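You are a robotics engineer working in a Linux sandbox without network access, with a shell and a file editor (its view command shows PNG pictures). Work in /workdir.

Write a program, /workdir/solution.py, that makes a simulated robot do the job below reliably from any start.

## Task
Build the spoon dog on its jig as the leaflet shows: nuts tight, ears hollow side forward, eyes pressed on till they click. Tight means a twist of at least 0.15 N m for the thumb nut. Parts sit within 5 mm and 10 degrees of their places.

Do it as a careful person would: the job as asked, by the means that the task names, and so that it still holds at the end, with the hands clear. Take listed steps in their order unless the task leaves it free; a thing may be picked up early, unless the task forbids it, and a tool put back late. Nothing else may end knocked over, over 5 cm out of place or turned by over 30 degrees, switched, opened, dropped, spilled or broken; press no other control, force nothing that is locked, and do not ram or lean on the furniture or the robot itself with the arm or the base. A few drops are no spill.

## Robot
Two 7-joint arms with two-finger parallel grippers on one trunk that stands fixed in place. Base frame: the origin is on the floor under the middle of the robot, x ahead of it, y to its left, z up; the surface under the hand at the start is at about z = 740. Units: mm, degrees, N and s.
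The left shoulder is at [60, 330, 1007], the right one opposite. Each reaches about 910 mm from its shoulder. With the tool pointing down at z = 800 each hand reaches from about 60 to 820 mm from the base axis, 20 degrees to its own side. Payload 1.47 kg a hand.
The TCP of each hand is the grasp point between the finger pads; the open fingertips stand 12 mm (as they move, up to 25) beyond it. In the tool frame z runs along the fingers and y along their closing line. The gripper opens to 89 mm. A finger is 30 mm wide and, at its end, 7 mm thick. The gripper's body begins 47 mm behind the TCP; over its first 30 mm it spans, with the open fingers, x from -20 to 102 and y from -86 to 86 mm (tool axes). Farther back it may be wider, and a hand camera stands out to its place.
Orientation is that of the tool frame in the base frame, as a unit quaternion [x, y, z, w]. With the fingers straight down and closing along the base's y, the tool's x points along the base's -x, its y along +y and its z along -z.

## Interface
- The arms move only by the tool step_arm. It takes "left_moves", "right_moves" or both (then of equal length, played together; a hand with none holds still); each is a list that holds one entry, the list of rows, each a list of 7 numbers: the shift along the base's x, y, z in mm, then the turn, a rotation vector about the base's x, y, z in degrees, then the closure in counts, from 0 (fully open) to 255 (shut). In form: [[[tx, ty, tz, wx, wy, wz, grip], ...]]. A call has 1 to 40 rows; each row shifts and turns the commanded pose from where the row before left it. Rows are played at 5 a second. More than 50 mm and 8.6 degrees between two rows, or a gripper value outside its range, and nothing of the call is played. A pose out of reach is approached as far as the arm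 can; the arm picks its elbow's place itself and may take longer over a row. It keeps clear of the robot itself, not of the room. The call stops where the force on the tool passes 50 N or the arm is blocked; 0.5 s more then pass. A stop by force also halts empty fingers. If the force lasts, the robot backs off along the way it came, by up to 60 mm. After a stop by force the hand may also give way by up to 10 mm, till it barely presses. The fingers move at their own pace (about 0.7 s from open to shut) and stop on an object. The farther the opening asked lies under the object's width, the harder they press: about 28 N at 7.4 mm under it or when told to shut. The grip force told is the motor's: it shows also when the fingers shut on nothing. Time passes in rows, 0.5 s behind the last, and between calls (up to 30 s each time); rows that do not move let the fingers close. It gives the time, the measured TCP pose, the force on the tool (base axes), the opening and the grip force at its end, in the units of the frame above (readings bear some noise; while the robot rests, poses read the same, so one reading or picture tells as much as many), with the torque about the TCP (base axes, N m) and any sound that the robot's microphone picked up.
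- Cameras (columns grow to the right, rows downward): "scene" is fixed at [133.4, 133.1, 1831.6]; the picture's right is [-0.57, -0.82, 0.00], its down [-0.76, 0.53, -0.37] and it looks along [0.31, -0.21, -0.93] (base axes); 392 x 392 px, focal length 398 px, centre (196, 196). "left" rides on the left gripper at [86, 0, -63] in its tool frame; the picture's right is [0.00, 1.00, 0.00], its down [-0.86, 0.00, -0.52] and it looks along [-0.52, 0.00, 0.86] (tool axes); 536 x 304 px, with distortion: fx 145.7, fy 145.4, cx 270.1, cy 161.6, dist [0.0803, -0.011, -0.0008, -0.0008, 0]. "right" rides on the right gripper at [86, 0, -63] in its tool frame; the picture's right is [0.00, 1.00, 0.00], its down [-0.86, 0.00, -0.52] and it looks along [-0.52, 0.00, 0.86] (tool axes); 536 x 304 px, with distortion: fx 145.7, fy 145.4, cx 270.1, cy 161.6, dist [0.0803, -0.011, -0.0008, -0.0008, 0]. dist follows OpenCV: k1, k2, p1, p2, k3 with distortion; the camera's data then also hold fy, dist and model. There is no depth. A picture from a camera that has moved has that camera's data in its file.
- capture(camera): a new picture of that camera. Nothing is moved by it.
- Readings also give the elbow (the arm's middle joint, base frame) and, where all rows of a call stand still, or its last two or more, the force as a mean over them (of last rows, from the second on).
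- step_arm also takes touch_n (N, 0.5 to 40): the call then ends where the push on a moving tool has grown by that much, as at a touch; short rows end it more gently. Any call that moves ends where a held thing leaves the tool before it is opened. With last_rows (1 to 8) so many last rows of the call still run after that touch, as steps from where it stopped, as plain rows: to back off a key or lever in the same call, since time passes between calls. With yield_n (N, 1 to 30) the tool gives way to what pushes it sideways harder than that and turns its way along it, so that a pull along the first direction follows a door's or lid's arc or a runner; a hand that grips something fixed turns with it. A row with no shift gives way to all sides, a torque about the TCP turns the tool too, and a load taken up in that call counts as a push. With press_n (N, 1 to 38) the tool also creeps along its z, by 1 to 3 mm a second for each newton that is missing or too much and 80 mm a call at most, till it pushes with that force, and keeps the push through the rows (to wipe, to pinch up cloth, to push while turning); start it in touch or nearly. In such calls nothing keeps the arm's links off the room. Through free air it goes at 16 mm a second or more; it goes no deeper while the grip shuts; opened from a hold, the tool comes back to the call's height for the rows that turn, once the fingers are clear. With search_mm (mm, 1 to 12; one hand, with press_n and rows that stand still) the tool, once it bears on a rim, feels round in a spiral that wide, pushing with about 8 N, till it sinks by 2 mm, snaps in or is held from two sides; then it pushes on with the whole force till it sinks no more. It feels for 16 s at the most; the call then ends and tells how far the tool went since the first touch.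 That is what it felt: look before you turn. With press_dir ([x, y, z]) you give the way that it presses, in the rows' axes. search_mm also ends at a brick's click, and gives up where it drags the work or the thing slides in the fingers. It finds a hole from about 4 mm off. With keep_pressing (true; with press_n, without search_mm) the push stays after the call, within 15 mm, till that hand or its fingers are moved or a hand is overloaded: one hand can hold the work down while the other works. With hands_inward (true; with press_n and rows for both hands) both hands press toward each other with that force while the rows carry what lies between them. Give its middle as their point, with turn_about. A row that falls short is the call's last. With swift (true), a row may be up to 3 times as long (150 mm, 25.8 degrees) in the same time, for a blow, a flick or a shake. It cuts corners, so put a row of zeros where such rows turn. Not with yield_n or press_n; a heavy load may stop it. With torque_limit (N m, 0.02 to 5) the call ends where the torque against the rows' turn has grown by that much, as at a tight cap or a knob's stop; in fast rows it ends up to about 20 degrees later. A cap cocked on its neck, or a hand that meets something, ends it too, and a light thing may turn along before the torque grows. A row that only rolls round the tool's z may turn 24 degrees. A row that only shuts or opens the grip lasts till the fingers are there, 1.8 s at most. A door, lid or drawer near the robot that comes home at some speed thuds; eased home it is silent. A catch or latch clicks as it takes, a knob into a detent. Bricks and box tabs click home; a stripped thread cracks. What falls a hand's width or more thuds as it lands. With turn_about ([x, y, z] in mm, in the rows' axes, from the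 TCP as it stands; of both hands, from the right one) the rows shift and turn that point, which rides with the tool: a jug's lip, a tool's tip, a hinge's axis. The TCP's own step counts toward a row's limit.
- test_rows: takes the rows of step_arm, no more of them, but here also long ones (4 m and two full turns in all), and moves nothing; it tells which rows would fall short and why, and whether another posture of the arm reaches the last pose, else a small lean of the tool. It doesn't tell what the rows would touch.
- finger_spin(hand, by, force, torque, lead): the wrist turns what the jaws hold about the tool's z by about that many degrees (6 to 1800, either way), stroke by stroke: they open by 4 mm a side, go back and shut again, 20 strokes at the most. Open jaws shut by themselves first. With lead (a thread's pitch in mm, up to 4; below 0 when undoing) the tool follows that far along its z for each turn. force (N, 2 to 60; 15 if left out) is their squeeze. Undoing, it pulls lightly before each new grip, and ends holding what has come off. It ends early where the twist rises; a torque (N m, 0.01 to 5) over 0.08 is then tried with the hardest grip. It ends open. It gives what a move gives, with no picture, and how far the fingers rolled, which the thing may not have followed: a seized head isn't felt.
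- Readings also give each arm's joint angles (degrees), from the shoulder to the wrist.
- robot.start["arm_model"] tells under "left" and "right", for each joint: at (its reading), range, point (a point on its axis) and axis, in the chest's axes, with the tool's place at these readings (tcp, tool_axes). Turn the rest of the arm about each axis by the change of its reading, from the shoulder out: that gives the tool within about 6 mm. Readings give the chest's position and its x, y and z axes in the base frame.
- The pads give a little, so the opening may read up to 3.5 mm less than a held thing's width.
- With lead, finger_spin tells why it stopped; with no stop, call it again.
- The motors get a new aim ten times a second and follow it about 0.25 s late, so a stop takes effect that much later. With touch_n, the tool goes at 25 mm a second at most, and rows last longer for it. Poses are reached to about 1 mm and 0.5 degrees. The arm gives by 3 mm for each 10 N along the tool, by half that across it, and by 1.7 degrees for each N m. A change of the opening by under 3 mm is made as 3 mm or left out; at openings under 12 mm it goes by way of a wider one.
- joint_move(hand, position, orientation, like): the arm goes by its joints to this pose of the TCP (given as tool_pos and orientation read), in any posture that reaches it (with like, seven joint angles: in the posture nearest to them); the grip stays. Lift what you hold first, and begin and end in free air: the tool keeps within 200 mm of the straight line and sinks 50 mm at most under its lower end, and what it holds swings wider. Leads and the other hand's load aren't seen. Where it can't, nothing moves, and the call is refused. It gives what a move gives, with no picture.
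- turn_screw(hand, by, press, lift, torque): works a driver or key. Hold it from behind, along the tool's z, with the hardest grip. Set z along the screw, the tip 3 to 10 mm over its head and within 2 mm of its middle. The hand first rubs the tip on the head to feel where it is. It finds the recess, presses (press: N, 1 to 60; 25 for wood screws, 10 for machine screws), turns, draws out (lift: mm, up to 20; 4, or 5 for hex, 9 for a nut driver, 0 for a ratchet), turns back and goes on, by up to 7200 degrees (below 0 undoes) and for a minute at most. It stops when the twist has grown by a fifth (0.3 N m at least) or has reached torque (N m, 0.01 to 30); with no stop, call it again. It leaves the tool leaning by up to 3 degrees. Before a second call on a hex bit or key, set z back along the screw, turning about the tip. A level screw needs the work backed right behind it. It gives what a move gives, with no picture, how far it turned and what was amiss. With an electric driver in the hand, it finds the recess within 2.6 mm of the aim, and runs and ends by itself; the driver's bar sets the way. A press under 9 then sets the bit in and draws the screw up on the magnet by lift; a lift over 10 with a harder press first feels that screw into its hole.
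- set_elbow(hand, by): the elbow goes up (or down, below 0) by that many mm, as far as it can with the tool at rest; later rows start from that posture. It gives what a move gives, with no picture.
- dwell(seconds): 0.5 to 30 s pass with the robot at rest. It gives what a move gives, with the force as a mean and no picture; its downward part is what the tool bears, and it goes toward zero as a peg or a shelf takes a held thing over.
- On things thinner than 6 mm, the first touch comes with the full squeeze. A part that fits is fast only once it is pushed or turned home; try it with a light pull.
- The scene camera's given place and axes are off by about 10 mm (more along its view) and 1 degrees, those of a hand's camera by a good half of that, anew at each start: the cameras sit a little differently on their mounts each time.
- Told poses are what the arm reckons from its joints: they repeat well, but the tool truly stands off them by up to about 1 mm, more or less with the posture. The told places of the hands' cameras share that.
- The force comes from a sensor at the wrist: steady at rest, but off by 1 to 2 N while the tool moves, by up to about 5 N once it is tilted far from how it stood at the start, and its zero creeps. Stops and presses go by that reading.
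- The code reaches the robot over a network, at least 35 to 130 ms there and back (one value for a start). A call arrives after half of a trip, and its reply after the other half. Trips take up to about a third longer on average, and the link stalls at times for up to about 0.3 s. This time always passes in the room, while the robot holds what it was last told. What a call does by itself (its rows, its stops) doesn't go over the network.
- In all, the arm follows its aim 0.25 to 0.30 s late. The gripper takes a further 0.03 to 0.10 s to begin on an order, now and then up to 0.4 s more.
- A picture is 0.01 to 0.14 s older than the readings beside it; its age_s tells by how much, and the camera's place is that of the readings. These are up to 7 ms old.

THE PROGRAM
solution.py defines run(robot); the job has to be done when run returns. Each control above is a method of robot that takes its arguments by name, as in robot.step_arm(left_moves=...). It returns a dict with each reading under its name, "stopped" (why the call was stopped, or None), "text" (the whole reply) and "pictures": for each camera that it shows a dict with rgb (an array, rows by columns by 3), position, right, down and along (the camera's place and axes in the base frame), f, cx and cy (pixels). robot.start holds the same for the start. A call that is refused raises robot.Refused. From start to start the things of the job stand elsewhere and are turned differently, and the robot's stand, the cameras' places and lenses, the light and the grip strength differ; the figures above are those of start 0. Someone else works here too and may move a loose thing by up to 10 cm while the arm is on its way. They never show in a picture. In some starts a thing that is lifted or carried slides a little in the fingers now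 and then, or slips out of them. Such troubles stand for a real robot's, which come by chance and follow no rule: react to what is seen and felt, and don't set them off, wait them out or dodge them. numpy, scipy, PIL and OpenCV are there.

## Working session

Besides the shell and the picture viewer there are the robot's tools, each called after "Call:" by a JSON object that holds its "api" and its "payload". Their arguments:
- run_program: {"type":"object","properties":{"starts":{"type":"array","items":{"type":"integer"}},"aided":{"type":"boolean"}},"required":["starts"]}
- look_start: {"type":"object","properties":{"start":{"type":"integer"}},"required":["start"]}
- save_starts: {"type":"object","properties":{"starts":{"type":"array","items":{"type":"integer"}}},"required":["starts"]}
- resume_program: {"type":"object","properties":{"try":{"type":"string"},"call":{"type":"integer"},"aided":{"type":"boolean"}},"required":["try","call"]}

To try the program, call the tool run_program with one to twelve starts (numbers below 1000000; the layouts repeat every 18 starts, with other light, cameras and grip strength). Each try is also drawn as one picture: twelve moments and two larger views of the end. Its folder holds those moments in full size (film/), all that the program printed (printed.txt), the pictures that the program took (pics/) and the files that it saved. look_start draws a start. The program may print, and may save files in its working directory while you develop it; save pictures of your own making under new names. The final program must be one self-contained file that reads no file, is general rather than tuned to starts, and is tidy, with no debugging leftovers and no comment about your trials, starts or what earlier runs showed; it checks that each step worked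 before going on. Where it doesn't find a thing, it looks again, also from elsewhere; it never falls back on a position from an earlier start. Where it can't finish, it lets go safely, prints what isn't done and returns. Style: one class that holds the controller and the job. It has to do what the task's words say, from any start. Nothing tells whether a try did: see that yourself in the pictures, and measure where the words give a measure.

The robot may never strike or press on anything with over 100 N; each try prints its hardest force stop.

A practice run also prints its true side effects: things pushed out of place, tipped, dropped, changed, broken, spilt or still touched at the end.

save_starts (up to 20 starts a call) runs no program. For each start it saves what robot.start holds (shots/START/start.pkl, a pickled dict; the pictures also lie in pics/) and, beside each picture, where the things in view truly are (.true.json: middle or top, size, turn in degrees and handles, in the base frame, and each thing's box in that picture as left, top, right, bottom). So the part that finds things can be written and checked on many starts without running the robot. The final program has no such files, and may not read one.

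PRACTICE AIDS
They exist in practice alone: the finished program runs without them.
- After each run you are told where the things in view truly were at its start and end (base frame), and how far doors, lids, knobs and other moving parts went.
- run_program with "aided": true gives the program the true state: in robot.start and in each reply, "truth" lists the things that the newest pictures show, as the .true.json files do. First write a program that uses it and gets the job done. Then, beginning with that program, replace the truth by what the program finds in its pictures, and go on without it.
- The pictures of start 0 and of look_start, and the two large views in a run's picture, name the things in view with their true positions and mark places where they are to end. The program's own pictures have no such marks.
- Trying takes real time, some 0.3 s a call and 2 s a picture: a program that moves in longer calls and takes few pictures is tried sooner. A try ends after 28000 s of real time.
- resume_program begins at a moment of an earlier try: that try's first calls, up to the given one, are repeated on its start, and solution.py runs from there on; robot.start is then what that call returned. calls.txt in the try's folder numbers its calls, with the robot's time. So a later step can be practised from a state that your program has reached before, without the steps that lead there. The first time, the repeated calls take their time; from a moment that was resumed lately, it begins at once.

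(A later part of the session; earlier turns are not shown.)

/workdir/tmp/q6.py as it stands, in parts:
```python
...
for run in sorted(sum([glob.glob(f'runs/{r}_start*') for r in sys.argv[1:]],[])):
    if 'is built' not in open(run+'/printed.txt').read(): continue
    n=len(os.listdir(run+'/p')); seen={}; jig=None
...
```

```bash
cd /workdir; cat src/e_fit.py; cat tmp/c1.py
```

```text
# ---------------------------------------------------------------- pictures

MOUNT = pose(np.column_stack([Y, [-0.8563, 0, -0.5165], [-0.5165, 0, 0.8563]]), [86.0, 0.0, -63.3])
TOOL_DOUBT = np.array([0.5] * 3 + [np.radians(0.1)] * 3)
PROFILE_STEP = 0.5


def grain_of(rgb):
    soft = cv2.GaussianBlur(rgb.astype(np.float32), (0, 0), 0.7)
    return float(np.median(norm(soft[::3, 2::3][:, :170] - soft[::3, :-2:3][:, :170]))) / 2


def make_picture(shots, hand, gap, mounts):
    """The mean of a hand camera's shots from one place. `mounts` holds each camera's true pose on its tool,
    `slack` the tool's true pose in the told one."""
    shot, rgb = shots[-1], np.uint8(np.mean([shot["rgb"] for shot in shots], 0) + 0.5)
    axes = Rotation.from_matrix(np.column_stack([shot["right"], shot["down"], shot["along"]])).as_matrix()
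    return Record(hand=hand, rgb=rgb, grain=grain_of(rgb), gap=gap, mounts=mounts, slack=np.eye(4),
                  load=np.zeros((0, 3, 3)), told=pose(axes, shot["position"]) @ inv(MOUNT),
                  focal=np.array([shot["f"], shot["fy"]]), centre=np.array([shot["cx"], shot["cy"]]) - 0.5,
                  dist=np.array(shot["dist"], float))


def camera(picture):
    return picture.told @ picture.slack @ picture.mounts[picture.hand]


def pixels(picture, points):
    """Where points in the camera's axes show in its picture; far outside it where they can't."""
    depth = np.maximum(points[..., 2], 1e-3)
    x, y = points[..., 0] / depth, points[..., 1] / depth
    out = x * x + y * y
    unseen = (out > 4.5) | (depth < 15)
    out = np.minimum(out, 4.5)
    k1, k2, p1, p2 = picture.dist[:4].tolist()
    radial = 1 + out * (k1 + k2 * out)
    spots = np.stack([x * radial + 2 * p1 * x * y + p2 * (out + 2 * x * x),
                      y * radial + 2 * p2 * x * y + p1 * (out + 2 * y * y)], -1)
    spots *= picture.focal
    spots += picture.centre
    spots[unseen] = -1000
    return spots


def project(picture, points):
    return pixels(picture, apply(inv(camera(picture)), points))


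def in_frame(picture, spots, border=0):
    height, width = picture.rgb.shape[:2]
    x, y = spots[..., 0], spots[..., 1]
    return (x >= border) & (y >= border) & (x <= width - 1 - border) & (y <= height - 1 - border)


def rays(picture, spots):
    """The directions, in the base frame, in which the camera looks through these pixels."""
    (fx, fy), (cx, cy) = picture.focal, picture.centre
    matrix = np.array([[fx, 0, cx], [0, fy, cy], [0, 0, 1]])
    flat = cv2.undistortPoints(np.asarray(spots, float).reshape(-1, 1, 2), matrix, picture.dist)[:, 0]
    return unit(np.column_stack([flat, np.ones(len(flat))])) @ camera(picture)[:3, :3].T


def sample(image, spots, how=cv2.INTER_LINEAR):
    spots = np.asarray(spots, np.float32)
    return cv2.remap(image, spots[..., 0], spots[..., 1], how, borderMode=cv2.BORDER_REPLICATE)


def hidden(points, faces):
    """Which points lie behind any of the triangles, all given in a camera's axes."""
    behind = np.zeros(len(points), bool)
    normal = np.cross(faces[:, 1] - faces[:, 0], faces[:, 2] - faces[:, 0])
    level = (normal * faces[:, 0]).sum(1)
    front = (level < 0) & (faces[..., 2].min(1) > 5)
    if not len(points) or not front.any():
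        return behind
    faces, normal, level = faces[front], normal[front], level[front]
    corners, flat = faces[..., :2] / faces[..., 2:], points[:, :2] / points[:, 2:]
    low, high = corners.min(1), corners.max(1)
    for group in np.array_split(np.arange(len(points)), len(points) // 150 + 1):
        spots = flat[group]
        near = np.flatnonzero(((low <= spots.max(0)) & (high >= spots.min(0))).all(1))
        i, j = np.nonzero((spots[:, :1] >= low[near, 0]) & (spots[:, :1] <= high[near, 0])
                          & (spots[:, 1:] >= low[near, 1]) & (spots[:, 1:] <= high[near, 1]))
        i, j = group[i], near[j]
        a = corners[j] - flat[i, None]
        b = np.roll(a, -1, 1)
        covered = (a[..., 0] * b[..., 1] - a[..., 1] * b[..., 0] <= 0).all(1)
        behind[i[covered & ((normal[j] * points[i]).sum(1) < level[j])]] = True
    return behind


def outline(picture, mesh, T, spacing=2.0):
    """Points along the edges of a mesh that face a camera, in the camera's axes."""
    seen = inv(camera(picture)) @ T
    facing = (mesh.sides * (inv(seen)[:3, 3] - mesh.edges[:, :1])).sum(2) > 0
    rim = facing[:, 0] != facing[:, 1]
    crease = facing.all(1) & (((mesh.sides[:, 0] * mesh.sides[:, 1]).sum(1) < 0.75) | mesh.painted)
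    chosen = np.flatnonzero(rim | crease)
    ends = apply(seen, mesh.edges[chosen])
    length = norm(np.diff(unit(ends), axis=1))[:, 0] * picture.focal[0] / spacing
    stops = np.arange(0.5, length.sum())
    edge = np.searchsorted(np.cumsum(length), stops)
    share = ((np.cumsum(length)[edge] - stops) / length[edge])[:, None]
    points = ends[edge, 0] * share + ends[edge, 1] * (1 - share)
    keep = in_frame(picture, pixels(picture, points), 2)
    edge = edge[keep]
    return Record(points=points[keep], along=unit(ends[edge, 1] - ends[edge, 0]), share=share[keep],
                  outward=unit(mesh.sides[chosen[edge]].sum(1)) @ seen[:3, :3].T, edge=chosen[edge],
                  rim=rim[chosen[edge]], painted=mesh.painted[chosen[edge]])


def some(record, keep):
    return Record(**{key: value[keep] for key, value in vars(record).items()})


def edge_marks(picture, marks, reach):
    """Adds to points on a model's edges the picture's edges within reach (pixels) across them."""
    spots = pixels(picture, marks.points)
    slope = np.stack([pixels(picture, marks.points + 0.01 * axis) - spots for axis in (X, Y, Z)], 1) / 0.01
    along = unit((marks.along[..., None] * slope).sum(1))
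    across = along[:, ::-1] * [1, -1]
    marks.gain = (slope * across[:, None]).sum(2)
    steps = np.arange(-reach - 2, reach + 2.01, PROFILE_STEP)
    line = spots[:, None] + across[:, None] * steps[:, None]
    image = picture.rgb.astype(np.float32)
    left, middle, right = (cv2.GaussianBlur(sample(image, line + along[:, None] * side, cv2.INTER_CUBIC), (5, 1), 1.0)
                           for side in (-1, 0, 1))
    colour = (left + middle + right) / 3
    rise = norm(colour[:, 4:-2] - colour[:, 2:-4])
    slant = norm(right - left)[:, 3:-3] / 2
    light = colour.sum(2)
    ridge = (light[:, 3:-3] - np.maximum(light[:, 6:], light[:, :-6])).clip(0) / 3
    line_height = (2 * light[:, 3:-3] - light[:, 6:] - light[:, :-6]).clip(0)
    height = np.where(marks.painted[:, None], line_height, rise)
    strength = np.where(marks.painted[:, None], ridge, (rise - slant).clip(0))[:, 1:-1] ** 2
    before, top, after = height[:, :-2], height[:, 1:-1], height[:, 2:]
    peak = (top > before) & (top >= after)
    marks.offset = steps[4:-4] + PROFILE_STEP * peak * (before - after) / (2 * (before + after - 2 * top) - 1e-6)
    marks.strength = peak * strength / (strength + (2.5 * picture.grain + 2) ** 2)
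    return marks


def observe(picture, body, faces, reach, spacing=2.0):
    """The marks of a body's edges that the triangles (in the camera's axes) don't hide."""
    marks = outline(picture, body.mesh, body.pose, spacing)
    marks = some(marks, ~hidden(marks.points + 0.2 * marks.outward, faces))
    return edge_marks(picture, marks, reach) if len(marks.points) else None


def screens(picture, bodies, pads=True):
    """The triangles of the bodies and of the camera's own fingers and their load, in the camera's axes."""
    view = inv(camera(picture))
    faces = [apply(view @ body.pose, body.mesh.faces) for body in bodies]
    riding = np.concatenate([finger_screen(picture.gap, pads), picture.load])
    return np.concatenate(faces + [apply(inv(picture.mounts[picture.hand]), riding)])


def leverage(marks, frame):
    """How far marks move across their edges for a small shift and turn of this frame."""
    gain = marks.gain @ frame[:3, :3]
    return np.hstack([gain, np.cross(apply(inv(frame), marks.points), gain)])


def agreement(marks, moves=0.0, width=0.8):
    """For each mark, how well a picture edge lies where the mark is moved to (0 to 1)."""
    miss = (marks.offset - np.reshape(moves, (-1, 1))) / width
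    return marks.strength * np.exp(-0.5 * miss * miss)


def best_guess(found, jacobian, doubt):
    """Searches the changes that `doubt` allows for the one that puts most marks on picture edges."""
    chance = np.random.default_rng(0)
    scaled = (jacobian * doubt / PROFILE_STEP).astype(np.float32)
    peaks = np.pad(found.strength, ((0, 0), (1, 1))).astype(np.float32)
    rows = np.arange(len(peaks)) * peaks.shape[1]
    typical = np.sqrt((scaled ** 2).sum(1).mean())
    guesses = np.zeros((1, len(doubt)))
    for spread, count in ((1.0, 700), (0.4, 400), (0.2, 300), (0.1, 200)):
        blur = max(1.3, 0.3 * spread * typical)
        table = np.minimum(cv2.GaussianBlur(peaks, (2 * int(2 * blur) + 1, 1), blur) * blur * 2.5, 1)
        table[:, [0, -1]] = table.mean()
        fresh = guesses[chance.integers(len(guesses), size=count)] + spread * chance.normal(size=(count, len(doubt)))
        guesses = np.vstack([guesses, fresh])
        at = (guesses.astype(np.float32) @ scaled.T + peaks.shape[1] / 2).clip(0, peaks.shape[1] - 1).astype(int)
        merit = table.ravel()[at + rows].mean(1) - 0.002 * (guesses ** 2).sum(1)
        guesses = guesses[np.argsort(-merit)[:8]]
    return guesses[0] * doubt


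def settle(found, jacobian, doubt, drift, step, widths):
    """The change that brings marks onto their nearest picture edges, weighed against `doubt`."""
    for width in widths:
        match = agreement(found, jacobian @ step, width)
        total = match.sum(1) + 1e-9
        weight = 2.0 * found.weight * total / (total + 0.25) / width
        aim = (match * found.offset).sum(1) / total
        firmness = (jacobian.T * weight) @ jacobian + np.diag(doubt ** -2.0)
        step = np.linalg.solve(firmness, jacobian.T @ (weight * aim) - drift / doubt ** 2)
    return step


def pooled(groups):
    return Record(offset=np.concatenate([marks.offset for marks in groups]),
                  strength=np.concatenate([marks.strength for marks in groups]),
                  weight=np.concatenate([np.where(marks.rim | marks.painted, 1.0, 0.5) for marks in groups]))


def fit(pictures, body, doubt, others=(), axes=None, rounds=3, search=True):
    """Moves a body onto its edges in the pictures. `doubt` is how far off it may be, as shifts and turns
    (degrees) in `axes`, a pose that stands at the body's middle unless it is given. Returns the share of
    its edges that the pictures bear out."""
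    axes = shift(apply(body.pose, body.middle)) if axes is None else axes
    doubt = np.concatenate([doubt[:3], np.radians(doubt[3:])])
    drift, score, body.marks = np.zeros(6), 0.0, 0
    others = [each for each in others if each is not body
              and norm(middle_of(each) - middle_of(body)) < 110 + 1.7 * (each.radius + body.radius)]
    for turn_number in range(rounds if pictures else 0):
        wide = search and turn_number == 0
        swing = 2 * (doubt[:3].max() + doubt[3:].max() * body.radius) if wide else 0
        nearest = min(norm(camera(picture)[:3, 3] - axes[:3, 3]) for picture in pictures)
        reach = int(np.clip(swing * 170 / nearest, 3, 16))
        groups = [(picture, observe(picture, body, screens(picture, [body, *others]), reach)) for picture in pictures]
        groups = [(picture, marks) for picture, marks in groups if marks is not None]
        if not groups:
            return 0.0
        found = pooled([marks for _, marks in groups])
        body.marks = len(found.weight)
        jacobian = np.vstack([leverage(marks, inv(camera(picture)) @ axes) for picture, marks in groups])
        step = best_guess(found, jacobian, doubt) if wide else np.zeros(6)
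        step = settle(found, jacobian, doubt, drift, step, (1.2, 1.0, 0.8, 0.7, 0.6, 0.6))
        body.pose = axes @ twist(step) @ inv(axes) @ body.pose
        axes, drift = axes @ shift(step[:3]), drift + step
        score = (agreement(found, jacobian @ step).max(1) * found.weight).sum() / (found.weight.sum() + 5)
    return float(score)


def climb(merit, doubt, count=1500, rounds=6):
    """The best of ever closer random guesses about zero; `merit` rates a stack of them."""
    chance = np.random.default_rng(0)
    best = np.zeros((1, len(doubt)))
    for spread in 0.55 ** np.arange(rounds):
        fresh = best[chance.integers(len(best), size=count)] + spread * doubt * chance.normal(size=(count, len(doubt)))
        best = np.vstack([best, fresh])
        best = best[np.argsort(-merit(best))[:10]]
    return best[0]


def mount_by_fingers(pictures):
    """A camera's rough pose on its tool, from the dark shape that its fingers keep in all pictures."""
    picture = pictures[0]
    light = np.max([each.rgb.max(2) for each in pictures], 0).astype(np.float32)
    light = np.log(cv2.GaussianBlur(light, (0, 0), 1.0).clip(10, 110))
    fingers = Record(mesh=finger_mesh(picture.gap), pose=picture.told)
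    marks = outline(picture, fingers.mesh, fingers.pose)
    faces = screens(picture, [fingers], pads=False)
    outward = unit(np.cross(marks.along, marks.points))
    outward *= np.sign((outward * marks.outward).sum(1))[:, None]
    outer, inner = marks.points + 1.5 * outward, marks.points - 1.5 * outward
    free = marks.rim & ~hidden(3 * outer, faces)

    def merit(shifts):
        return (sample(light, pixels(picture, outer[free] - shifts[:, None]))
                - sample(light, pixels(picture, inner[free] - shifts[:, None]))).mean(1)

    return picture.mounts[picture.hand] @ shift(climb(merit, np.array([7.0, 7.0, 11.0])))


def calibrate(pictures, jig, jig_doubt):
    """Fits a camera's pose on its tool and the jig's pose to pictures of the jig and the fingers."""
    mounts, hand = pictures[0].mounts, pictures[0].hand
    jig_doubt = np.concatenate([jig_doubt[:3], np.radians(jig_doubt[3:])])
    doubt = np.concatenate([[3, 3, 3], np.radians([1, 1, 1]), jig_doubt, np.tile(TOOL_DOUBT, len(pictures))])
    drift, score = np.zeros(len(doubt)), 0.0
    for reach in (12, 6, 3, 3):
        groups, blocks = [], []
        for number, picture in enumerate(pictures):
            fingers = Record(mesh=finger_mesh(picture.gap), pose=picture.told @ picture.slack)
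            for body in (jig, fingers):
                marks = observe(picture, body, screens(picture, [jig, fingers], pads=False), reach, 3.0)
                if marks is None:
                    continue
                gains = np.zeros((len(marks.points), len(pictures) + 2, 6))
                gains[:, 0] = -leverage(marks, np.eye(4))
                if body is jig:
                    gains[:, 1] = leverage(marks, inv(camera(picture)) @ jig.pose)
                    gains[:, 2 + number] = -leverage(marks, inv(mounts[hand]))
                groups.append(marks)
                blocks.append(gains.reshape(len(gains), -1))
        found, jacobian, step = pooled(groups), np.vstack(blocks), np.zeros(len(doubt))
        if reach > 3:
            step[:12] = best_guess(found, jacobian[:, :12], doubt[:12] * reach / 16)
        step = settle(found, jacobian, doubt, drift, step, (1.5, 1.2, 1.0, 0.8, 0.7, 0.6, 0.6))
        drift += step
        mounts[hand] = mounts[hand] @ twist(step[:6])
        jig.pose = jig.pose @ twist(step[6:12])
        for picture, change in zip(pictures, step[12:].reshape(-1, 6)):
            picture.slack = picture.slack @ twist(change)
        score = agreement(found, jacobian @ step).max(1).mean()
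    return float(score)
from ck import *
import sys,time
r=sys.argv[1]
pics=[pic(r,i) for i in range(14)]; m0={h:v.copy() for h,v in pics[13].mounts.items()}; J0=world(pics[13])[0].pose
print('rough',{h:fmt(untwist(inv(MOUNT)@m0[h])[:3]) for h in m0},fmt(J0[:3,3]))
def run(hand,J,first,doubt,m=None):
    mounts={h:v.copy() for h,v in m0.items()}
    if m is not None: mounts[hand]=m.copy()
    own=[Record(**{**vars(p),'mounts':mounts,'slack':np.eye(4)}) for p in pics if p.hand==hand]
    jig=make_thing(JIG,J); t=time.time()
    if first: s0=fit(own[-4:],jig,np.array(first)); print('   fit',round(s0,2),fmt(jig.pose[:3,3]))
    s=calibrate(own,jig,np.array(doubt))
    print(hand,round(s,3),fmt(untwist(inv(MOUNT)@mounts[hand])*[1,1,1,57.3,57.3,57.3]),fmt(jig.pose[:3,3]),round(time.time()-t,1)); return jig.pose
J={h:run(h,J0,[6,6,4,.3,.3,1.5],[4,4,1.5,.1,.1,1]) for h in HANDS}
for h in HANDS:
    run(h,J0,[6,6,.3,.3,.3,1.5],[4,4,1.5,.1,.1,1])
    run(h,J[other(h)],None,[1.5,1.5,1,.1,.1,.3])
    run(h,J[other(h)],None,[1.5,1.5,1,.1,.1,.3],MOUNT)
```

```bash
cd /workdir; export OPENBLAS_NUM_THREADS=1 OMP_NUM_THREADS=1; cat ck.py; ls runs | tail -30; ./py tmp/c1.py 053_start134; sed -n 1,179p src/c_hand.py | head -120
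```

```text
from harness import *
import os
def load(path):
    path=os.path.abspath(path); os.chdir('/workdir/tmp')
    d=Dev(Record(start={}),path); os.chdir('/workdir'); d.checkpoint=lambda:None
    d.step=next((s for s in d.steps if not s.thing),None)
    return d
def wstr(w): return '%s %s c%.1f w%.1f tip%s z%s y%s'%(w.hand[0],w.then,w.cost,w.width,fmt(apply(w.tool,finger_tip(w.width)*Z)),fmt(w.tool[:3,2]),fmt(w.tool[:3,1]))
def pic(run,i):
    p=pickle.load(open(f'/workdir/runs/{run}/p/{i}.pkl','rb')); p.load=p.load.astype(float); return p
def world(p): return [make_thing(KINDS[n],T) for n,T in p.world]
049_start118
049_start119
049_start120
049_start121
050_start118
051_start122
051_start123
051_start124
051_start125
051_start126
051_start127
051_start128
051_start129
051_start130
051_start131
051_start132
051_start133
052_start127
053_start134
053_start135
053_start136
053_start137
053_start138
053_start139
053_start140
053_start141
053_start142
053_start143
053_start144
053_start145
rough {'left': '[-3.7 -0.6 -11.5]', 'right': '[2.0 -8.0 -0.7]'} [565 152 752]
   fit 0.28 [571 151 749]
left 0.523 [-3.3 0.9 -13.3 0.5 -0.2 0.2] [572 153 743] 0.5
   fit 0.54 [570 153 751]
right 0.621 [1.6 -8.3 -2.2 -0.3 -0.0 -0.3] [569 153 752] 0.6
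   fit 0.28 [571 152 750]
left 0.522 [-3.3 0.8 -13.3 0.4 -0.2 0.2] [572 153 743] 0.6
left 0.528 [-3.3 0.8 -13.4 0.4 -0.2 0.1] [572 153 744] 0.4
left 0.526 [-3.3 0.8 -13.3 0.4 -0.2 0.1] [572 153 744] 0.4
   fit 0.54 [570 153 751]
right 0.622 [1.6 -8.3 -2.2 -0.3 -0.0 -0.3] [569 153 752] 0.6
right 0.62 [1.6 -8.3 -2.1 -0.3 -0.0 -0.4] [569 153 751] 0.4
right 0.618 [1.6 -8.2 -2.1 -0.3 -0.0 -0.3] [569 153 751] 0.4


# ---------------------------------------------------------------- the hand

OPEN = 88.9
BOTH_FINGERS = (np.eye(4), turn(Z, 180))


def finger_tip(gap):
    """How far the fingertips stand beyond the TCP."""
    return np.sqrt(56.3 ** 2 - ((gap - 17) / 2) ** 2) - 31.6


def counts(gap):
    return float(np.clip(255 * (1 - gap / OPEN), 0, 255))


def finger_mesh(gap):
    tip, inner = finger_tip(gap) - 0.3, gap / 2
    pad = block([(29.4, 7.2, tip - 40), (29.4, 7.2, tip - 1.5), (26.4, 7.2, tip)], 0, inner + 3.6)
    finger = join(pad, box((-7.6, 7.6), (inner + 1, inner + 13.6), (tip - 42, tip - 10)))
    return join(*(moved(side, finger) for side in BOTH_FINGERS))


@functools.lru_cache(maxsize=None)
def finger_screen(gap, pads=True):
    """The triangles with which a hand hides things from its camera."""
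    tip, inner = finger_tip(gap), gap / 2
    finger = box((-16, 16), (inner - 2, inner + 24), (tip - 56, tip - 34))
    if pads:
        finger = join(finger, box((-15.7, 15.7), (inner - 0.5, inner + 8), (tip - 42, tip + 0.7)),
                      box((-8.6, 8.6), (inner + 1, inner + 14.6), (tip - 42, tip - 9)))
    return join(*(moved(side, finger) for side in BOTH_FINGERS)).faces


def hand_boxes(gap):
    """The low and high corners of boxes that hold the half of the hand at y > 0, with room to spare
    round all but the finger."""
    tip, inner = finger_tip(gap), gap / 2
    boxes = np.array([[-15, inner, tip - 42, 15, inner + 7.3, tip],
                      [-8, inner, tip - 42, 8, inner + 13.7, tip - 10],
                      [-18, -1, tip - 58, 18, inner + 25, tip - 39],
                      [-22, -1, -105, 22, min(inner + 54, 92), tip - 50],
                      [-40, -1, -155, 40, 56, -43],
                      [30, -1, -122, 110, 21, -53],
                      [-57, -1, -127, 0, 30, -70],
                      [-52, -1, -265, 52, 52, -150]], np.float32)
    return boxes[:, :3], boxes[:, 3:]


def hand_distance(points, gap):
    """How far points in the tool's axes are from the hand; below zero inside it."""
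    low, high = hand_boxes(gap)
    points = np.array(points, np.float32)
    points[:, 1] = np.abs(points[:, 1])
    nearest = np.full(len(points), np.inf, np.float32)
    for a, b in zip(low, high):
        out = np.maximum(a - points, points - b)
        over = np.maximum(out, 0)
        depth = np.maximum(np.maximum(out[:, 0], out[:, 1]), out[:, 2])
        nearest = np.minimum(nearest, np.sqrt(np.einsum("ij,ij->i", over, over)) + np.minimum(depth, 0))
    return nearest


def hand_clearance(tools, gap, points, most=25.0):
    """For each tool pose, how near the hand comes to any of the points."""
    clear = np.full(len(tools), most)
    if not len(points) or not len(tools):
        return clear
    low, high = hand_boxes(gap)
    low, high = low.min(0) - most, high.max(0) + most
    low[1] = -high[1]
    points = points.astype(np.float32)
    for group in np.array_split(np.arange(len(tools)), len(tools) * len(points) // 400000 + 1):
        local = apply(inv(tools[group]).astype(np.float32), points)
        inside = np.ones(local.shape[:2], bool)
        for axis in range(3):
            inside &= (local[..., axis] > low[axis]) & (local[..., axis] < high[axis])
        np.minimum.at(clear, group[np.nonzero(inside)[0]], hand_distance(local[inside], gap))
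    return clear


@functools.lru_cache(maxsize=None)
def hand_points(gap):
    """Points along the edges of the hand's boxes."""
    points = []
    for number, (low, high) in enumerate(zip(*hand_boxes(gap))):
        steps = np.ceil((high - low) / (6 if number < 2 else 16)).astype(int)
        nodes = np.array(list(itertools.product(*(range(count + 1) for count in steps))))
        points.append(low + (high - low) * nodes[(nodes % steps == 0).sum(1) > 1] / steps)
    points = np.concatenate(points)
    return np.concatenate([points, points * [1, -1, 1]])


# ---------------------------------------------------------------- the arm

REST_POSTURE = np.array([-25.0, -30, 0, 125, 0, 85, 0])
FREE_AIR = 1030.0  # from this height up the tool may swing as it likes
TRUNK = np.array([[70.0, y, z] for y in range(-150, 151, 30) for z in range(700, 1100, 30)])
LINK_BALLS = [(1, 3, 0.0, 85), (1, 3, 0.35, 80), (1, 3, 0.7, 85), (3, 5, 0.0, 100), (3, 5, 0.25, 85),
              (3, 5, 0.5, 85), (3, 5, 0.75, 90), (3, 5, 1.0, 90), (5, 6, 0.7, 70), (5, 6, 1.0, 55)]


def make_arm(model, chest):
    axis = unit(model["axis"])
    cross = np.cross(axis[:, None], np.eye(3)).transpose(0, 2, 1)
    rotation = Rotation.from_matrix(np.transpose(model["tool_axes"])).as_matrix()
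    return Record(axis=axis, cross=cross, cross2=cross @ cross, point=np.add(model["point"], chest),
                  at=np.array(model["at"], float), limits=np.array(model["range"], float).T,
                  tool=pose(rotation, np.add(model["tcp"], chest)))


def forward(arm, joints):
    """The tool's pose and each joint's place and axis, for a stack of postures."""
    change = np.radians(joints - arm.at)[..., None, None]
    turns = np.eye(3) + np.sin(change) * arm.cross + (1 - np.cos(change)) * arm.cross2
    rotation, place = np.tile(np.eye(3), (len(joints), 1, 1)), 0.0
    points, axes = np.empty((2, len(joints), 7, 3))
    for number in range(7):
        points[:, number], axes[:, number] = rotation @ arm.point[number] + place, rotation @ arm.axis[number]
```

```bash
cd /workdir; cat src/j_job.py | sed -n 470,640p
```

```text
        if it is nowhere else and was felt or heard to go home, it is taken to be hidden in its place."""
        thing = step.thing
        if self.shown_in_place(step, pictures) < 0.42 and self.shown_in_place(step, self.views_of(thing)) < 0.42:
            self.things.remove(thing)
            self.doubted.append(thing)
            try:
                self.recover(thing)
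            finally:
                self.doubted.remove(thing)
                for found in self.loose(thing.kind):
                    if apart(thing.kind, found.pose, thing.pose) < 3.5:
                        self.things.remove(found)
                if thing.kind in self.missing() and (step.fast or step.finish == "click"):
                    self.things.append(thing)
            if thing not in self.things:
                step.thing = None
                raise Trouble(f"the {step.name} has come off")
            print(f"The {step.name} can't be made out in its place.")
        if step.finish == "click" and not step.fast:
            self.press_from_above(thing)
            step.fast = self.clicked()
        if step.finish == "screw" and not step.fast:
            step.fast = self.tighten_again(thing)
        if not step.fast:
            if step.finish == "click":
                thing.pose, thing.placed, thing.racked, step.thing = shift(0, 0, 1.2) @ thing.pose, False, True, None
            raise Trouble(f"the {step.name} isn't fast")

    # ------------------------------------------------------------ the job

    def way_aside(self, thing):
        for rests in (usual_rests(thing), thing.rests):
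            ways = list(itertools.islice(self.ways_aside(thing, rests), 3))
            if ways:
                return min(ways, key=lambda way: way.cost)
        raise Trouble(f"no way to set the {thing.name} aside")

    def way_to_clear(self, step):
        """The next move in setting aside what a hand holds to no purpose, or what lies where the dog is to stand."""
        things = [thing for thing in self.held.values() if thing and thing.kind is not step.kind]
        if not any(self.held.values()) and step in self.steps[:5]:
            things = [thing for thing in self.loose(NUT) + self.loose(EYE) if on_slab(middle_of(thing), self.jig, -4)]
        for thing in things:
            with contextlib.suppress(Trouble):
                return self.way_aside(thing)
            ways = [] if self.holder(thing) else list(self.nudges(thing))
            if ways:
                return min(ways, key=lambda way: way.cost)
        return None

    def loose(self, kind):
        return [thing for thing in self.things if thing.kind is kind and not thing.placed]

    def recover(self, thing):
        """Looks for a thing that has gone from its place, and closely at all that turns up."""
        known = list(self.things)
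        self.search([thing.kind], near=middle_of(thing))
        for found in [each for each in self.things if each not in known and each.grips and not each.racked]:
            self.look_closely(found)

    def fell_in_place(self, step, thing):
        """Whether a part that was lost over its seat has come down on it, or a nut on the dog near it."""
        seat = make_thing(step.kind, self.find(step.support).pose @ step.seat)
        reach = 70 if step.kind is NUT else 35
        if thing.kind is not step.kind or norm((middle_of(seat) - middle_of(thing))[:2]) > reach:
            return False
        pictures, fits = self.views_of(seat), []
        for rise in (0, step.entry / 2, step.entry):
            fits.append(make_thing(step.kind, shift(0, 0, rise) @ seat.pose))
            fits[-1].score = fit(pictures, fits[-1], np.array([1.5, 1.5, 2, 4, 4, 6]), self.things, rounds=4)
        seen = max(fits, key=lambda each: each.score)
        self.note("fell in place?", [(each.score, apart(step.kind, each.pose, seat.pose)) for each in fits])
        if seen.score < 0.45 or (seen.pose - seat.pose)[2, 3] < -2.5:
            seen = perched_nut(pictures, middle_of(seat), self.things) if step.kind is NUT and pictures else None
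            self.note("perched?", seen and (seen.score, seen.marks, middle_of(seen), seen.pose[:3, 2]))
            if not seen or seen.score < 0.36:
                return False
        seen.racked = True
        self.things.append(seen)
        if apart(step.kind, seen.pose, seat.pose) < (step.entry if step.finish == "screw" else 3):
            seen.pose, seen.placed, step.thing, step.fast = seat.pose, True, seen, step.finish == "rest"
        return True

    def next_way(self, step):
        """The next move toward a step's end."""
        for hand, thing in self.held.items():
            if thing and thing.misses >= MOST_MISSES:
                self.put_down(hand)
                raise Lost(thing, f"the {thing.name} was put down")
        for thing in self.loose(step.kind) if not any(self.held.values()) else ():
            upside_down = thing.kind in (NUT, EYE) and thing.pose[2, 2] < 0.9
            if (thing.score < 0.55 or upside_down) and not (thing.racked or thing.examined):
                self.look_closely(thing)
        if not self.loose(step.kind):
            self.recover(make_thing(step.kind, self.jig.pose))
        things = [thing for thing in self.loose(step.kind) if self.holder(thing)] or self.loose(step.kind)
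        if not things:
            raise Trouble(f"no {step.kind.name} is to be seen")
        return self.way_to_clear(step) or self.plan(sorted(things, key=lambda thing: -thing.pose[2, 2]), step)

    def do(self, step):
        """Does one step of the leaflet, with new tries after mishaps."""
        mishaps, lost = [], None
        for _ in range(60):
            way = None
            try:
                if lost:
                    thing, lost = lost, None
                    if not self.fell_in_place(step, thing):
                        self.recover(thing)
                if step.thing:
                    return self.check(step, [])
                way = self.next_way(step)
                if way.then != "mount" or not self.holder(way.thing):
                    self.carry_out(way)
                elif self.mount(step, way):
                    return
            except Trouble as trouble:
                self.note("TROUBLE", trouble)
                print(f"At the {step.name}: {trouble}.")
                mishaps.append(str(trouble))
                if isinstance(trouble, Lost) and not self.holder(trouble.thing):
                    lost = trouble.thing
                    self.things.remove(lost)
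                for thing in filter(None, self.held.values()):
                    thing.misses += 1 if way else MOST_MISSES
                if way and ("slipped" not in mishaps[-1] or mishaps.count(mishaps[-1]) > 1):
                    self.shunned.append(way)
                if len(mishaps) > 16 or not way and mishaps.count(mishaps[-1]) > 2:
                    break
        raise Trouble(f"the {step.name} can't be mounted: {mishaps[-1] if mishaps else 'too many moves'}")

    def prepare(self):
        pictures = self.find_the_jig()
        self.calibrate_cameras(pictures)
        self.search(self.missing(), pictures[6:])

    def last_look(self):
        """Checks once more the parts that no nut holds, and mounts again those that have come off."""
        for kinds in ((TAIL,), (EYE, EAR)):
            steps = [step for step in self.steps if step.kind in kinds]
            pictures = self.views_of(steps[0].thing, 150)
            for step in steps:
                if self.shown_in_place(step, pictures) < 0.42:
                    self.do(step)

    def withdraw(self):
        """Sets down what a hand still holds and takes both hands away from the work."""
        for hand in sorted(HANDS, key=lambda hand: not self.held[hand]):
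            try:
                if self.held[hand]:
                    self.put_down(hand)
                self.park(hand)
            except Trouble as trouble:
                print(f"The {hand} hand stays where it is: {trouble}.")

    def build(self):
        try:
            self.prepare()
            for step in self.steps:
                self.do(step)
            self.last_look()
        except Exception as trouble:
            self.note("STOPPED", traceback.format_exc())
            print(f"Stopped: {trouble}.")
        self.withdraw()
        left = [step.name for step in self.steps if not (step.thing and step.fast)]
        print("Not done: " + ", ".join(left) + "." if left else "The spoon dog is built.")
```

```bash
cd /workdir; export OPENBLAS_NUM_THREADS=1 OMP_NUM_THREADS=1; cat harness.py | head -80; grep -n "calibration" runs/05[13]_start*/printed.txt runs/04[79]_start*/printed.txt | awk -F'calibration' '{print $1, $2}' | sed 's/printed.txt//' | cut -c1-150
```

```text
import sys,pickle,time,traceback,os
sys.path.insert(0,'/workdir')
from dog import *
np.set_printoptions(precision=1,suppress=True,linewidth=200)
KINDS={k.name:k for k in (JIG,LEAFLET,SPOON_BOARD,FITTINGS_BOARD,SPINE,*LEGS.values(),NUT,EYE,SPACER,TAIL,TONGUE,SKULL,EAR)}
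def fmt(x):
    if isinstance(x,(float,np.floating)): return '%.2f'%x
    if isinstance(x,np.ndarray): return '['+' '.join('%.1f'%v if abs(v)<100 else '%.0f'%v for v in x.ravel())+']'
    if isinstance(x,(list,tuple)): return '('+' '.join(fmt(v) for v in x)+')'
    return str(x)
class Dev(SpoonDog):
    def __init__(s,robot,resume=None):
        s.log=open('log.txt','w',buffering=1); s.pics=[]; s.tag=''; s.n=0; s.np=0; s.start=robot.start; s.resumed=bool(resume); s.last=False
        if resume:
            c=pickle.load(open(resume,'rb')); now=dict(robot.start); robot.start={**c['start'],**now}; s.start=robot.start
        super().__init__(robot)
        if resume:
            s.n=c['n']; s.mounts.update(c['mounts']); s.grip=c['grip']; s.unexplored=0.0; s.readings={**c['readings'],**now}
            for name,extra in c['things']:
                t=make_thing(KINDS[name],np.eye(4)); vars(t).update(extra); s.things.append(t)
            s.jig=s.things[0]
            for h,i in c['held'].items(): s.held[h]=None if i is None else s.things[i]
            for st,i in zip(s.steps,c['done']): st.thing=None if i is None else s.things[i]; st.fast=i is not None
    def checkpoint(s):
        ix=lambda t:s.things.index(t) if t in s.things else None
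        pickle.dump(dict(n=s.n,start={k:v for k,v in s.start.items() if k in('arm_model','chest position')},mounts=s.mounts,grip=s.grip,
          readings={k:v for k,v in s.readings.items() if k not in('pictures',)},
          things=[(t.name,{k:v for k,v in vars(t).items() if k not in vars(t.kind) and k!='kind'}) for t in s.things],
          held={h:ix(t) for h,t in s.held.items()},done=[ix(st.thing) for st in s.steps]),open(f'c{s.n}.pkl','wb'))
    def note(s,*w):
        if w[0]=="route" and w[2]<=24 and w[3]!="none": return
        if w[0]=="absent?" and not (w[4]>1 and w[5]>12 and w[2]<0.36) or w[0]=="  first fit" and w[1]>0.5: return
        print('[%d t%.0f c%.0f p%d]'%(s.n,s.readings['clock'],time.process_time(),s.np),*[fmt(x) for x in w],file=s.log)
    def call(s,control,**a):
        s.n+=1
        r=super().call(control,**a)
        s.truth=r.get('truth')
        if r.get('stopped') and 'touch_n' not in a: s.note('stopped',control,r['stopped'])
        if 'left_tool_pos' in r or 'right_tool_pos' in r:
            with open('calls.log','a') as f: print(s.n,control,{k:v for k,v in a.items() if not k.endswith('_moves')},repr(r.get('text'))[:1500],file=f)
        return r
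    def picture(s,hand):
        p=super().picture(hand); q=Record(**vars(p)); q.n=s.n; q.truth=s.truth; q.tag=s.tag; q.world=[(t.name,t.pose.copy()) for t in s.things]; q.load=q.load.astype(np.float16)
        q.held={h:(t.name,t.in_hand.copy()) for h,t in s.held.items() if t}
        os.makedirs('p',exist_ok=True); pickle.dump(q,open(f'p/{s.np}.pkl','wb')); s.np+=1; return p
    def do(s,step):
        if s.resumed and step.thing and step.fast and not s.last: return
        s.checkpoint(); s.note('=====',step.name); s.tag=step.name
        return super().do(step)
    def prepare(s):
        if not s.resumed: super().prepare()
    def last_look(s):
        s.last=True; s.checkpoint(); s.note('===== last look'); super().last_look()
    def measure_hold(s,hand,*a):
        r=super().measure_hold(hand,*a); s.versus(s.held[hand]); return r
    def look_closely(s,thing):
        super().look_closely(thing); s.versus(thing)
    def versus(s,t):
        tr=[x for x in (s.truth or []) if t.name.split()[-1] in x['name'] and 'board' not in x['name']] if isinstance(s.truth,list) else []
        if tr:
            x=min(tr,key=lambda x:norm(middle_of(t)-x['centre'])); s.note('   truth',middle_of(t)-x['centre'],'tilt',angle(t.pose[:3,2],Z),x.get('tilt'))
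    def plan(s,things,step):
        s.checkpoint()
        return super().plan(things,step)
    def mount(s,step,way):
        s.checkpoint(); s.note('--- mount')
        return super().mount(step,way)
def guarded(d,f):
    try: f(d)
    except Exception: print(traceback.format_exc()[-160:]); d.note(traceback.format_exc())
    import resource; d.note('END',resource.getrusage(resource.RUSAGE_SELF).ru_maxrss//1024,'MB')
def _logged(name):
    def f(s,*a,**k):
        try: return getattr(SpoonDog,name)(s,*a,**k)
        except Blocked as t: s.note('blocked',name,t); raise
    setattr(Dev,name,f)
for _n in ('look_at','travel'): _logged(_n)
```

```bash
cd /workdir; grep -h "calibration" runs/05[13]_start*/log.txt runs/04[479]_start*/log.txt | awk -F'calibration' '{print $2}' | cut -c1-150 | paste - - 
```

```text
 left 0.70 [5.7 1.3 6.1 -0.3 -0.0 -0.9] [519 154 750] -90.27	 right 0.72 [-3.0 -1.5 -4.5 0.5 0.7 -0.0] [520 154 753] -89.92
 left 0.64 [-2.1 -3.1 3.4 -0.2 -0.2 -0.1] [569 53.7 751] -90.10	 right 0.70 [0.9 -0.1 -9.0 -0.2 -0.7 -0.1] [571 52.7 752] -89.92
 left 0.69 [1.6 1.4 0.7 0.4 -0.2 0.1] [470 154 752] -89.83	 right 0.70 [0.4 3.2 -4.0 -0.4 -0.4 0.3] [470 154 753] -89.82
 left 0.71 [4.9 -2.7 15.2 -0.1 -0.5 -0.0] [470 204 752] -90.12	 right 0.73 [-1.1 -1.6 0.1 0.6 0.2 -0.6] [471 203 752] -89.89
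 left 0.60 [-1.0 -0.5 0.9 0.1 -0.3 0.1] [520 53.8 751] -89.96	 right 0.72 [0.6 -1.0 2.4 -0.0 -0.0 -0.2] [520 54.5 752] -89.86
 left 0.60 [4.8 0.9 -0.6 0.3 -0.5 -0.1] [470 154 752] -89.89	 right 0.58 [1.0 -0.1 8.9 -0.2 0.1 -0.2] [472 154 753] -90.05
 left 0.61 [-5.4 -1.4 2.2 0.3 -0.1 0.0] [570 103 752] -90.11	 right 0.66 [-1.0 -2.5 8.9 0.4 -0.4 -0.4] [570 102 752] -90.11
 left 0.69 [2.4 -0.3 1.9 0.2 -0.2 -0.5] [619 103 751] -89.99	 right 0.71 [0.6 -7.9 -2.8 0.2 -0.3 -0.4] [619 103 752] -89.94
 left 0.70 [-0.4 1.2 6.8 -0.3 0.0 0.3] [619 203 751] -90.01	 right 0.72 [1.8 5.8 -1.7 0.3 0.6 -0.3] [620 204 752] -89.92
 left 0.66 [5.3 -2.3 2.7 -0.2 0.1 0.4] [570 52.8 752] -90.03	 right 0.68 [-4.5 -4.5 -9.1 0.4 0.6 -0.1] [570 52.9 752] -89.86
 left 0.70 [0.6 -0.9 19.8 0.2 0.1 -0.0] [620 104 752] -90.04	 right 0.69 [2.9 3.1 -0.2 -0.3 -0.2 -0.2] [621 104 752] -89.94
 left 0.67 [-6.7 2.4 -9.6 0.9 0.1 0.3] [520 204 752] -90.01	 right 0.66 [-5.7 1.9 -2.8 0.7 0.4 -0.9] [520 204 752] -89.95
 left 0.52 [-3.3 0.9 -13.3 0.5 -0.2 0.2] [572 153 743] -90.23	 right 0.62 [1.6 -8.3 -2.2 -0.3 -0.0 -0.3] [569 153 752] -89.93
 left 0.63 [2.6 6.1 2.8 0.2 -0.4 -0.2] [520 3.8 752] -90.02	 right 0.66 [0.7 4.7 -13.0 -0.1 -0.3 0.2] [522 4.0 752] -89.79
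 left 0.57 [3.7 6.0 3.5 0.2 -0.1 -0.4] [669 253 750] -90.23	 right 0.67 [-3.6 0.9 3.4 0.4 -0.0 -0.4] [669 253 752] -90.02
 left 0.68 [1.0 -4.2 -9.4 0.1 -0.4 0.2] [470 104 752] -89.98	 right 0.68 [-2.1 -1.6 -2.8 0.2 -0.6 -0.4] [470 103 752] -89.90
 left 0.70 [-0.9 -5.2 6.6 0.5 0.7 -0.4] [470 103 753] -89.93	 right 0.66 [2.3 -1.3 -4.0 0.4 0.1 -0.1] [468 102 752] -89.73
 left 0.58 [-1.3 0.3 -3.8 -0.2 0.1 0.3] [470 4.1 751] -90.11	 right 0.76 [-4.5 7.2 -1.5 0.2 -0.2 0.3] [471 3.4 752] -89.98
 left 0.65 [-3.4 -1.5 -5.3 0.6 0.8 0.2] [519 153 751] -89.92	 right 0.55 [-5.6 -2.2 -3.6 -0.0 -0.2 -0.2] [521 153 751] -90.00
 left 0.60 [-3.4 2.0 -6.0 0.2 -0.4 -0.6] [570 54.1 751] -89.96	 right 0.71 [4.3 4.2 -3.3 0.3 -0.2 -0.3] [571 53.8 752] -89.86
 left 0.57 [0.4 -4.2 2.6 0.1 0.1 -0.4] [471 155 752] -90.05	 right 0.62 [-3.6 -0.4 -3.5 0.3 0.2 -0.0] [470 154 752] -89.89
 left 0.73 [-0.6 -2.7 -2.0 0.6 -0.4 -0.0] [470 203 752] -90.07	 right 0.64 [-2.8 2.8 7.1 0.3 -0.0 -0.2] [469 203 752] -89.95
 left 0.62 [-4.3 0.9 -4.4 0.3 0.7 -0.1] [520 53.7 751] -90.13	 right 0.62 [3.6 7.0 -1.6 0.2 0.4 -0.6] [521 53.1 752] -89.98
 left 0.70 [-2.1 -4.6 4.1 0.5 0.3 -0.4] [469 155 752] -90.11	 right 0.65 [4.4 -0.1 -7.6 -0.3 0.1 0.2] [469 154 752] -89.88
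 left 0.60 [-0.6 -7.8 5.8 -0.2 -0.2 0.8] [570 104 752] -89.98	 right 0.66 [-0.8 0.9 0.3 -0.1 -0.2 -0.3] [570 104 752] -89.96
 left 0.65 [2.0 -0.5 3.2 -0.2 -0.2 -0.4] [620 104 752] -89.96	 right 0.62 [1.2 -1.1 -6.1 0.4 -0.5 -0.3] [620 104 752] -89.85
 left 0.71 [4.9 -4.3 -6.0 0.2 0.2 -0.2] [620 203 751] -90.04	 right 0.62 [3.4 1.7 13.0 -0.2 0.2 0.1] [620 204 752] -89.89
 left 0.56 [0.1 1.4 5.0 -0.1 -0.2 0.5] [570 53.6 752] -90.05	 right 0.55 [2.1 4.2 2.4 0.6 0.5 -0.3] [570 53.6 752] -89.90
 left 0.58 [2.1 6.1 -7.0 0.5 -0.5 -0.3] [620 103 751] -89.99	 right 0.62 [-4.4 -0.7 -7.4 0.1 0.0 -1.1] [620 103 752] -89.95
 left 0.62 [-3.8 0.8 -1.9 0.4 -0.3 -0.2] [521 204 752] -89.96	 right 0.65 [-0.3 0.5 9.4 -0.9 0.4 0.8] [522 203 753] -89.93
 left 0.68 [1.5 2.3 8.5 -0.2 0.2 -0.1] [569 154 751] -90.05	 right 0.69 [-0.5 -6.7 9.8 0.6 0.1 0.2] [570 154 752] -89.92
 left 0.36 [4.5 -3.4 -2.0 0.4 -0.0 0.3] [520 3.8 752] -90.02	 right 0.59 [-6.0 -3.5 -1.7 -0.6 0.4 -0.4] [520 4.4 752] -89.97
 left 0.72 [6.1 1.9 -1.2 -0.5 -0.0 -0.2] [669 254 752] -90.05	 right 0.68 [-2.7 2.4 -5.0 0.1 0.3 0.6] [670 255 751] -89.98
 left 0.66 [3.2 -1.5 -5.5 0.8 -0.6 0.2] [470 103 752] -90.03	 right 0.58 [-2.1 -1.1 2.2 0.5 -0.1 -0.3] [470 103 752] -90.01
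 left 0.69 [-4.0 -2.4 -11.8 -0.9 -0.1 0.1] [471 103 752] -90.05	 right 0.70 [-3.8 -2.8 -1.5 -0.6 -0.1 0.1] [469 103 751] -89.86
 left 0.63 [0.8 -4.0 12.5 0.1 -0.4 0.2] [471 4.1 752] -90.04	 right 0.44 [-3.7 -4.3 15.6 -0.3 -0.2 -0.4] [471 4.0 752] -89.93
 left 0.71 [1.3 -4.8 -0.9 -0.2 -0.6 0.5] [520 153 752] -90.05	 right 0.61 [2.6 7.2 4.1 0.6 0.2 -0.0] [520 153 752] -90.01
 left 0.54 [3.6 3.9 -4.2 -0.2 0.2 -0.6] [570 54.3 751] -90.03	 right 0.65 [-3.9 0.7 13.1 0.8 -0.1 0.7] [570 54.2 752] -90.03
 left 0.66 [1.3 2.9 -2.9 -0.2 0.6 -0.3] [470 153 752] -90.09	 right 0.67 [-1.1 -2.0 9.5 0.2 0.4 0.2] [469 154 752] -89.95
 left 0.70 [-0.5 4.7 1.9 0.1 -0.1 -0.1] [470 203 752] -90.20	 right 0.67 [-4.7 -2.4 12.8 0.5 -0.2 -0.3] [470 205 752] -90.00
 left 0.69 [-1.5 -3.0 -13.0 0.2 0.1 -0.0] [520 53.4 750] -90.09	 right 0.63 [3.2 -1.0 -1.1 0.2 0.3 0.7] [519 52.8 752] -89.98
 left 0.61 [1.3 -0.4 6.6 0.2 0.2 0.2] [469 154 752] -89.96	 right 0.60 [-2.5 -1.0 5.6 0.2 0.4 -0.1] [470 154 752] -89.94
 left 0.71 [6.4 -0.9 -1.2 0.2 -0.4 0.7] [570 103 752] -89.99	 right 0.63 [2.5 0.2 2.3 -0.2 0.2 0.1] [571 103 752] -89.87
 left 0.70 [1.0 -0.9 1.4 0.5 -0.2 -0.3] [621 103 753] -90.23	 right 0.66 [-0.4 -3.6 -9.1 -0.0 -0.3 0.4] [619 103 750] -89.71
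 left 0.69 [-5.1 -2.3 4.0 -0.1 0.3 0.1] [619 204 751] -90.08	 right 0.66 [1.9 1.5 12.2 0.5 0.1 -0.2] [620 204 753] -89.97
 left 0.55 [-3.3 1.3 5.6 0.3 -0.3 0.6] [569 53.8 751] -90.06	 right 0.58 [-3.7 -1.8 -3.4 0.2 0.3 0.2] [570 53.7 752] -89.88
 left 0.60 [3.5 6.1 6.1 0.4 -0.2 0.0] [620 103 751] -90.06	 right 0.71 [-4.4 -1.2 14.6 -0.5 0.4 0.4] [620 103 751] -89.83
 left 0.57 [-1.1 4.1 -0.7 0.2 0.6 0.8] [520 203 752] -90.39	 right 0.68 [-0.1 3.2 8.1 -0.3 0.5 -0.4] [519 203 752] -89.90
 left 0.64 [-2.4 -5.9 3.0 -0.3 0.5 -0.1] [571 104 752] -89.84	 right 0.70 [-1.8 6.5 -6.0 0.2 0.3 0.0] [572 103 751] -90.09
 left 0.58 [-5.0 3.1 -0.7 0.2 0.2 0.5] [620 104 751] -89.98	 right 0.60 [1.8 4.6 1.2 0.1 -0.2 0.1] [620 103 752] -89.88
 left 0.71 [-0.4 3.6 -6.2 0.3 0.5 0.2] [621 203 752] -90.04	 right 0.73 [-2.5 -1.8 -1.7 -0.1 0.6 -0.4] [621 203 753] -89.76
 left 0.64 [-0.9 -2.8 4.2 0.2 0.0 0.1] [570 53.8 752] -89.99	 right 0.64 [0.3 -4.9 -0.1 -0.7 -0.1 -0.4] [569 53.6 752] -89.91
 left 0.57 [3.7 -1.3 1.6 0.2 -0.7 -0.2] [620 104 752] -90.11	 right 0.62 [2.4 3.2 -4.6 -0.3 0.4 -0.1] [620 103 752] -89.91
 left 0.63 [-3.0 -1.8 -7.0 0.3 -0.7 0.2] [520 203 751] -89.97	 right 0.61 [-2.2 3.9 -12.8 -0.1 0.4 -0.0] [522 202 751] -89.84
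 left 0.61 [-2.9 2.4 10.7 -0.6 -0.4 0.3] [569 153 750] -89.99	 right 0.64 [-0.1 4.9 -12.9 0.1 0.3 -0.6] [570 154 752] -89.92
 left 0.69 [-2.2 0.8 1.0 0.0 -0.2 0.3] [520 3.9 751] -90.06	 right 0.67 [0.6 -4.3 11.4 0.1 0.2 -0.1] [520 3.1 752] -89.93
 left 0.66 [5.3 5.7 4.8 -0.5 -0.6 0.4] [670 253 751] -90.09	 right 0.72 [9.4 -8.2 5.3 0.4 -0.1 -0.3] [671 253 752] -90.12
 left 0.56 [4.9 -2.2 10.0 -0.1 0.0 0.1] [470 104 752] -90.04	 right 0.68 [2.4 0.4 1.4 0.1 0.1 0.4] [470 104 752] -89.95
 left 0.60 [-3.0 -7.0 -7.6 -0.1 0.3 -0.1] [470 104 752] -89.90	 right 0.68 [3.6 -1.3 -3.0 0.6 0.4 -0.2] [468 103 752] -89.87
 left 0.57 [3.6 4.5 6.0 -0.0 -0.2 0.2] [470 3.2 752] -90.07	 right 0.72 [0.5 -2.6 2.4 0.4 0.1 0.3] [470 3.7 752] -90.01
```

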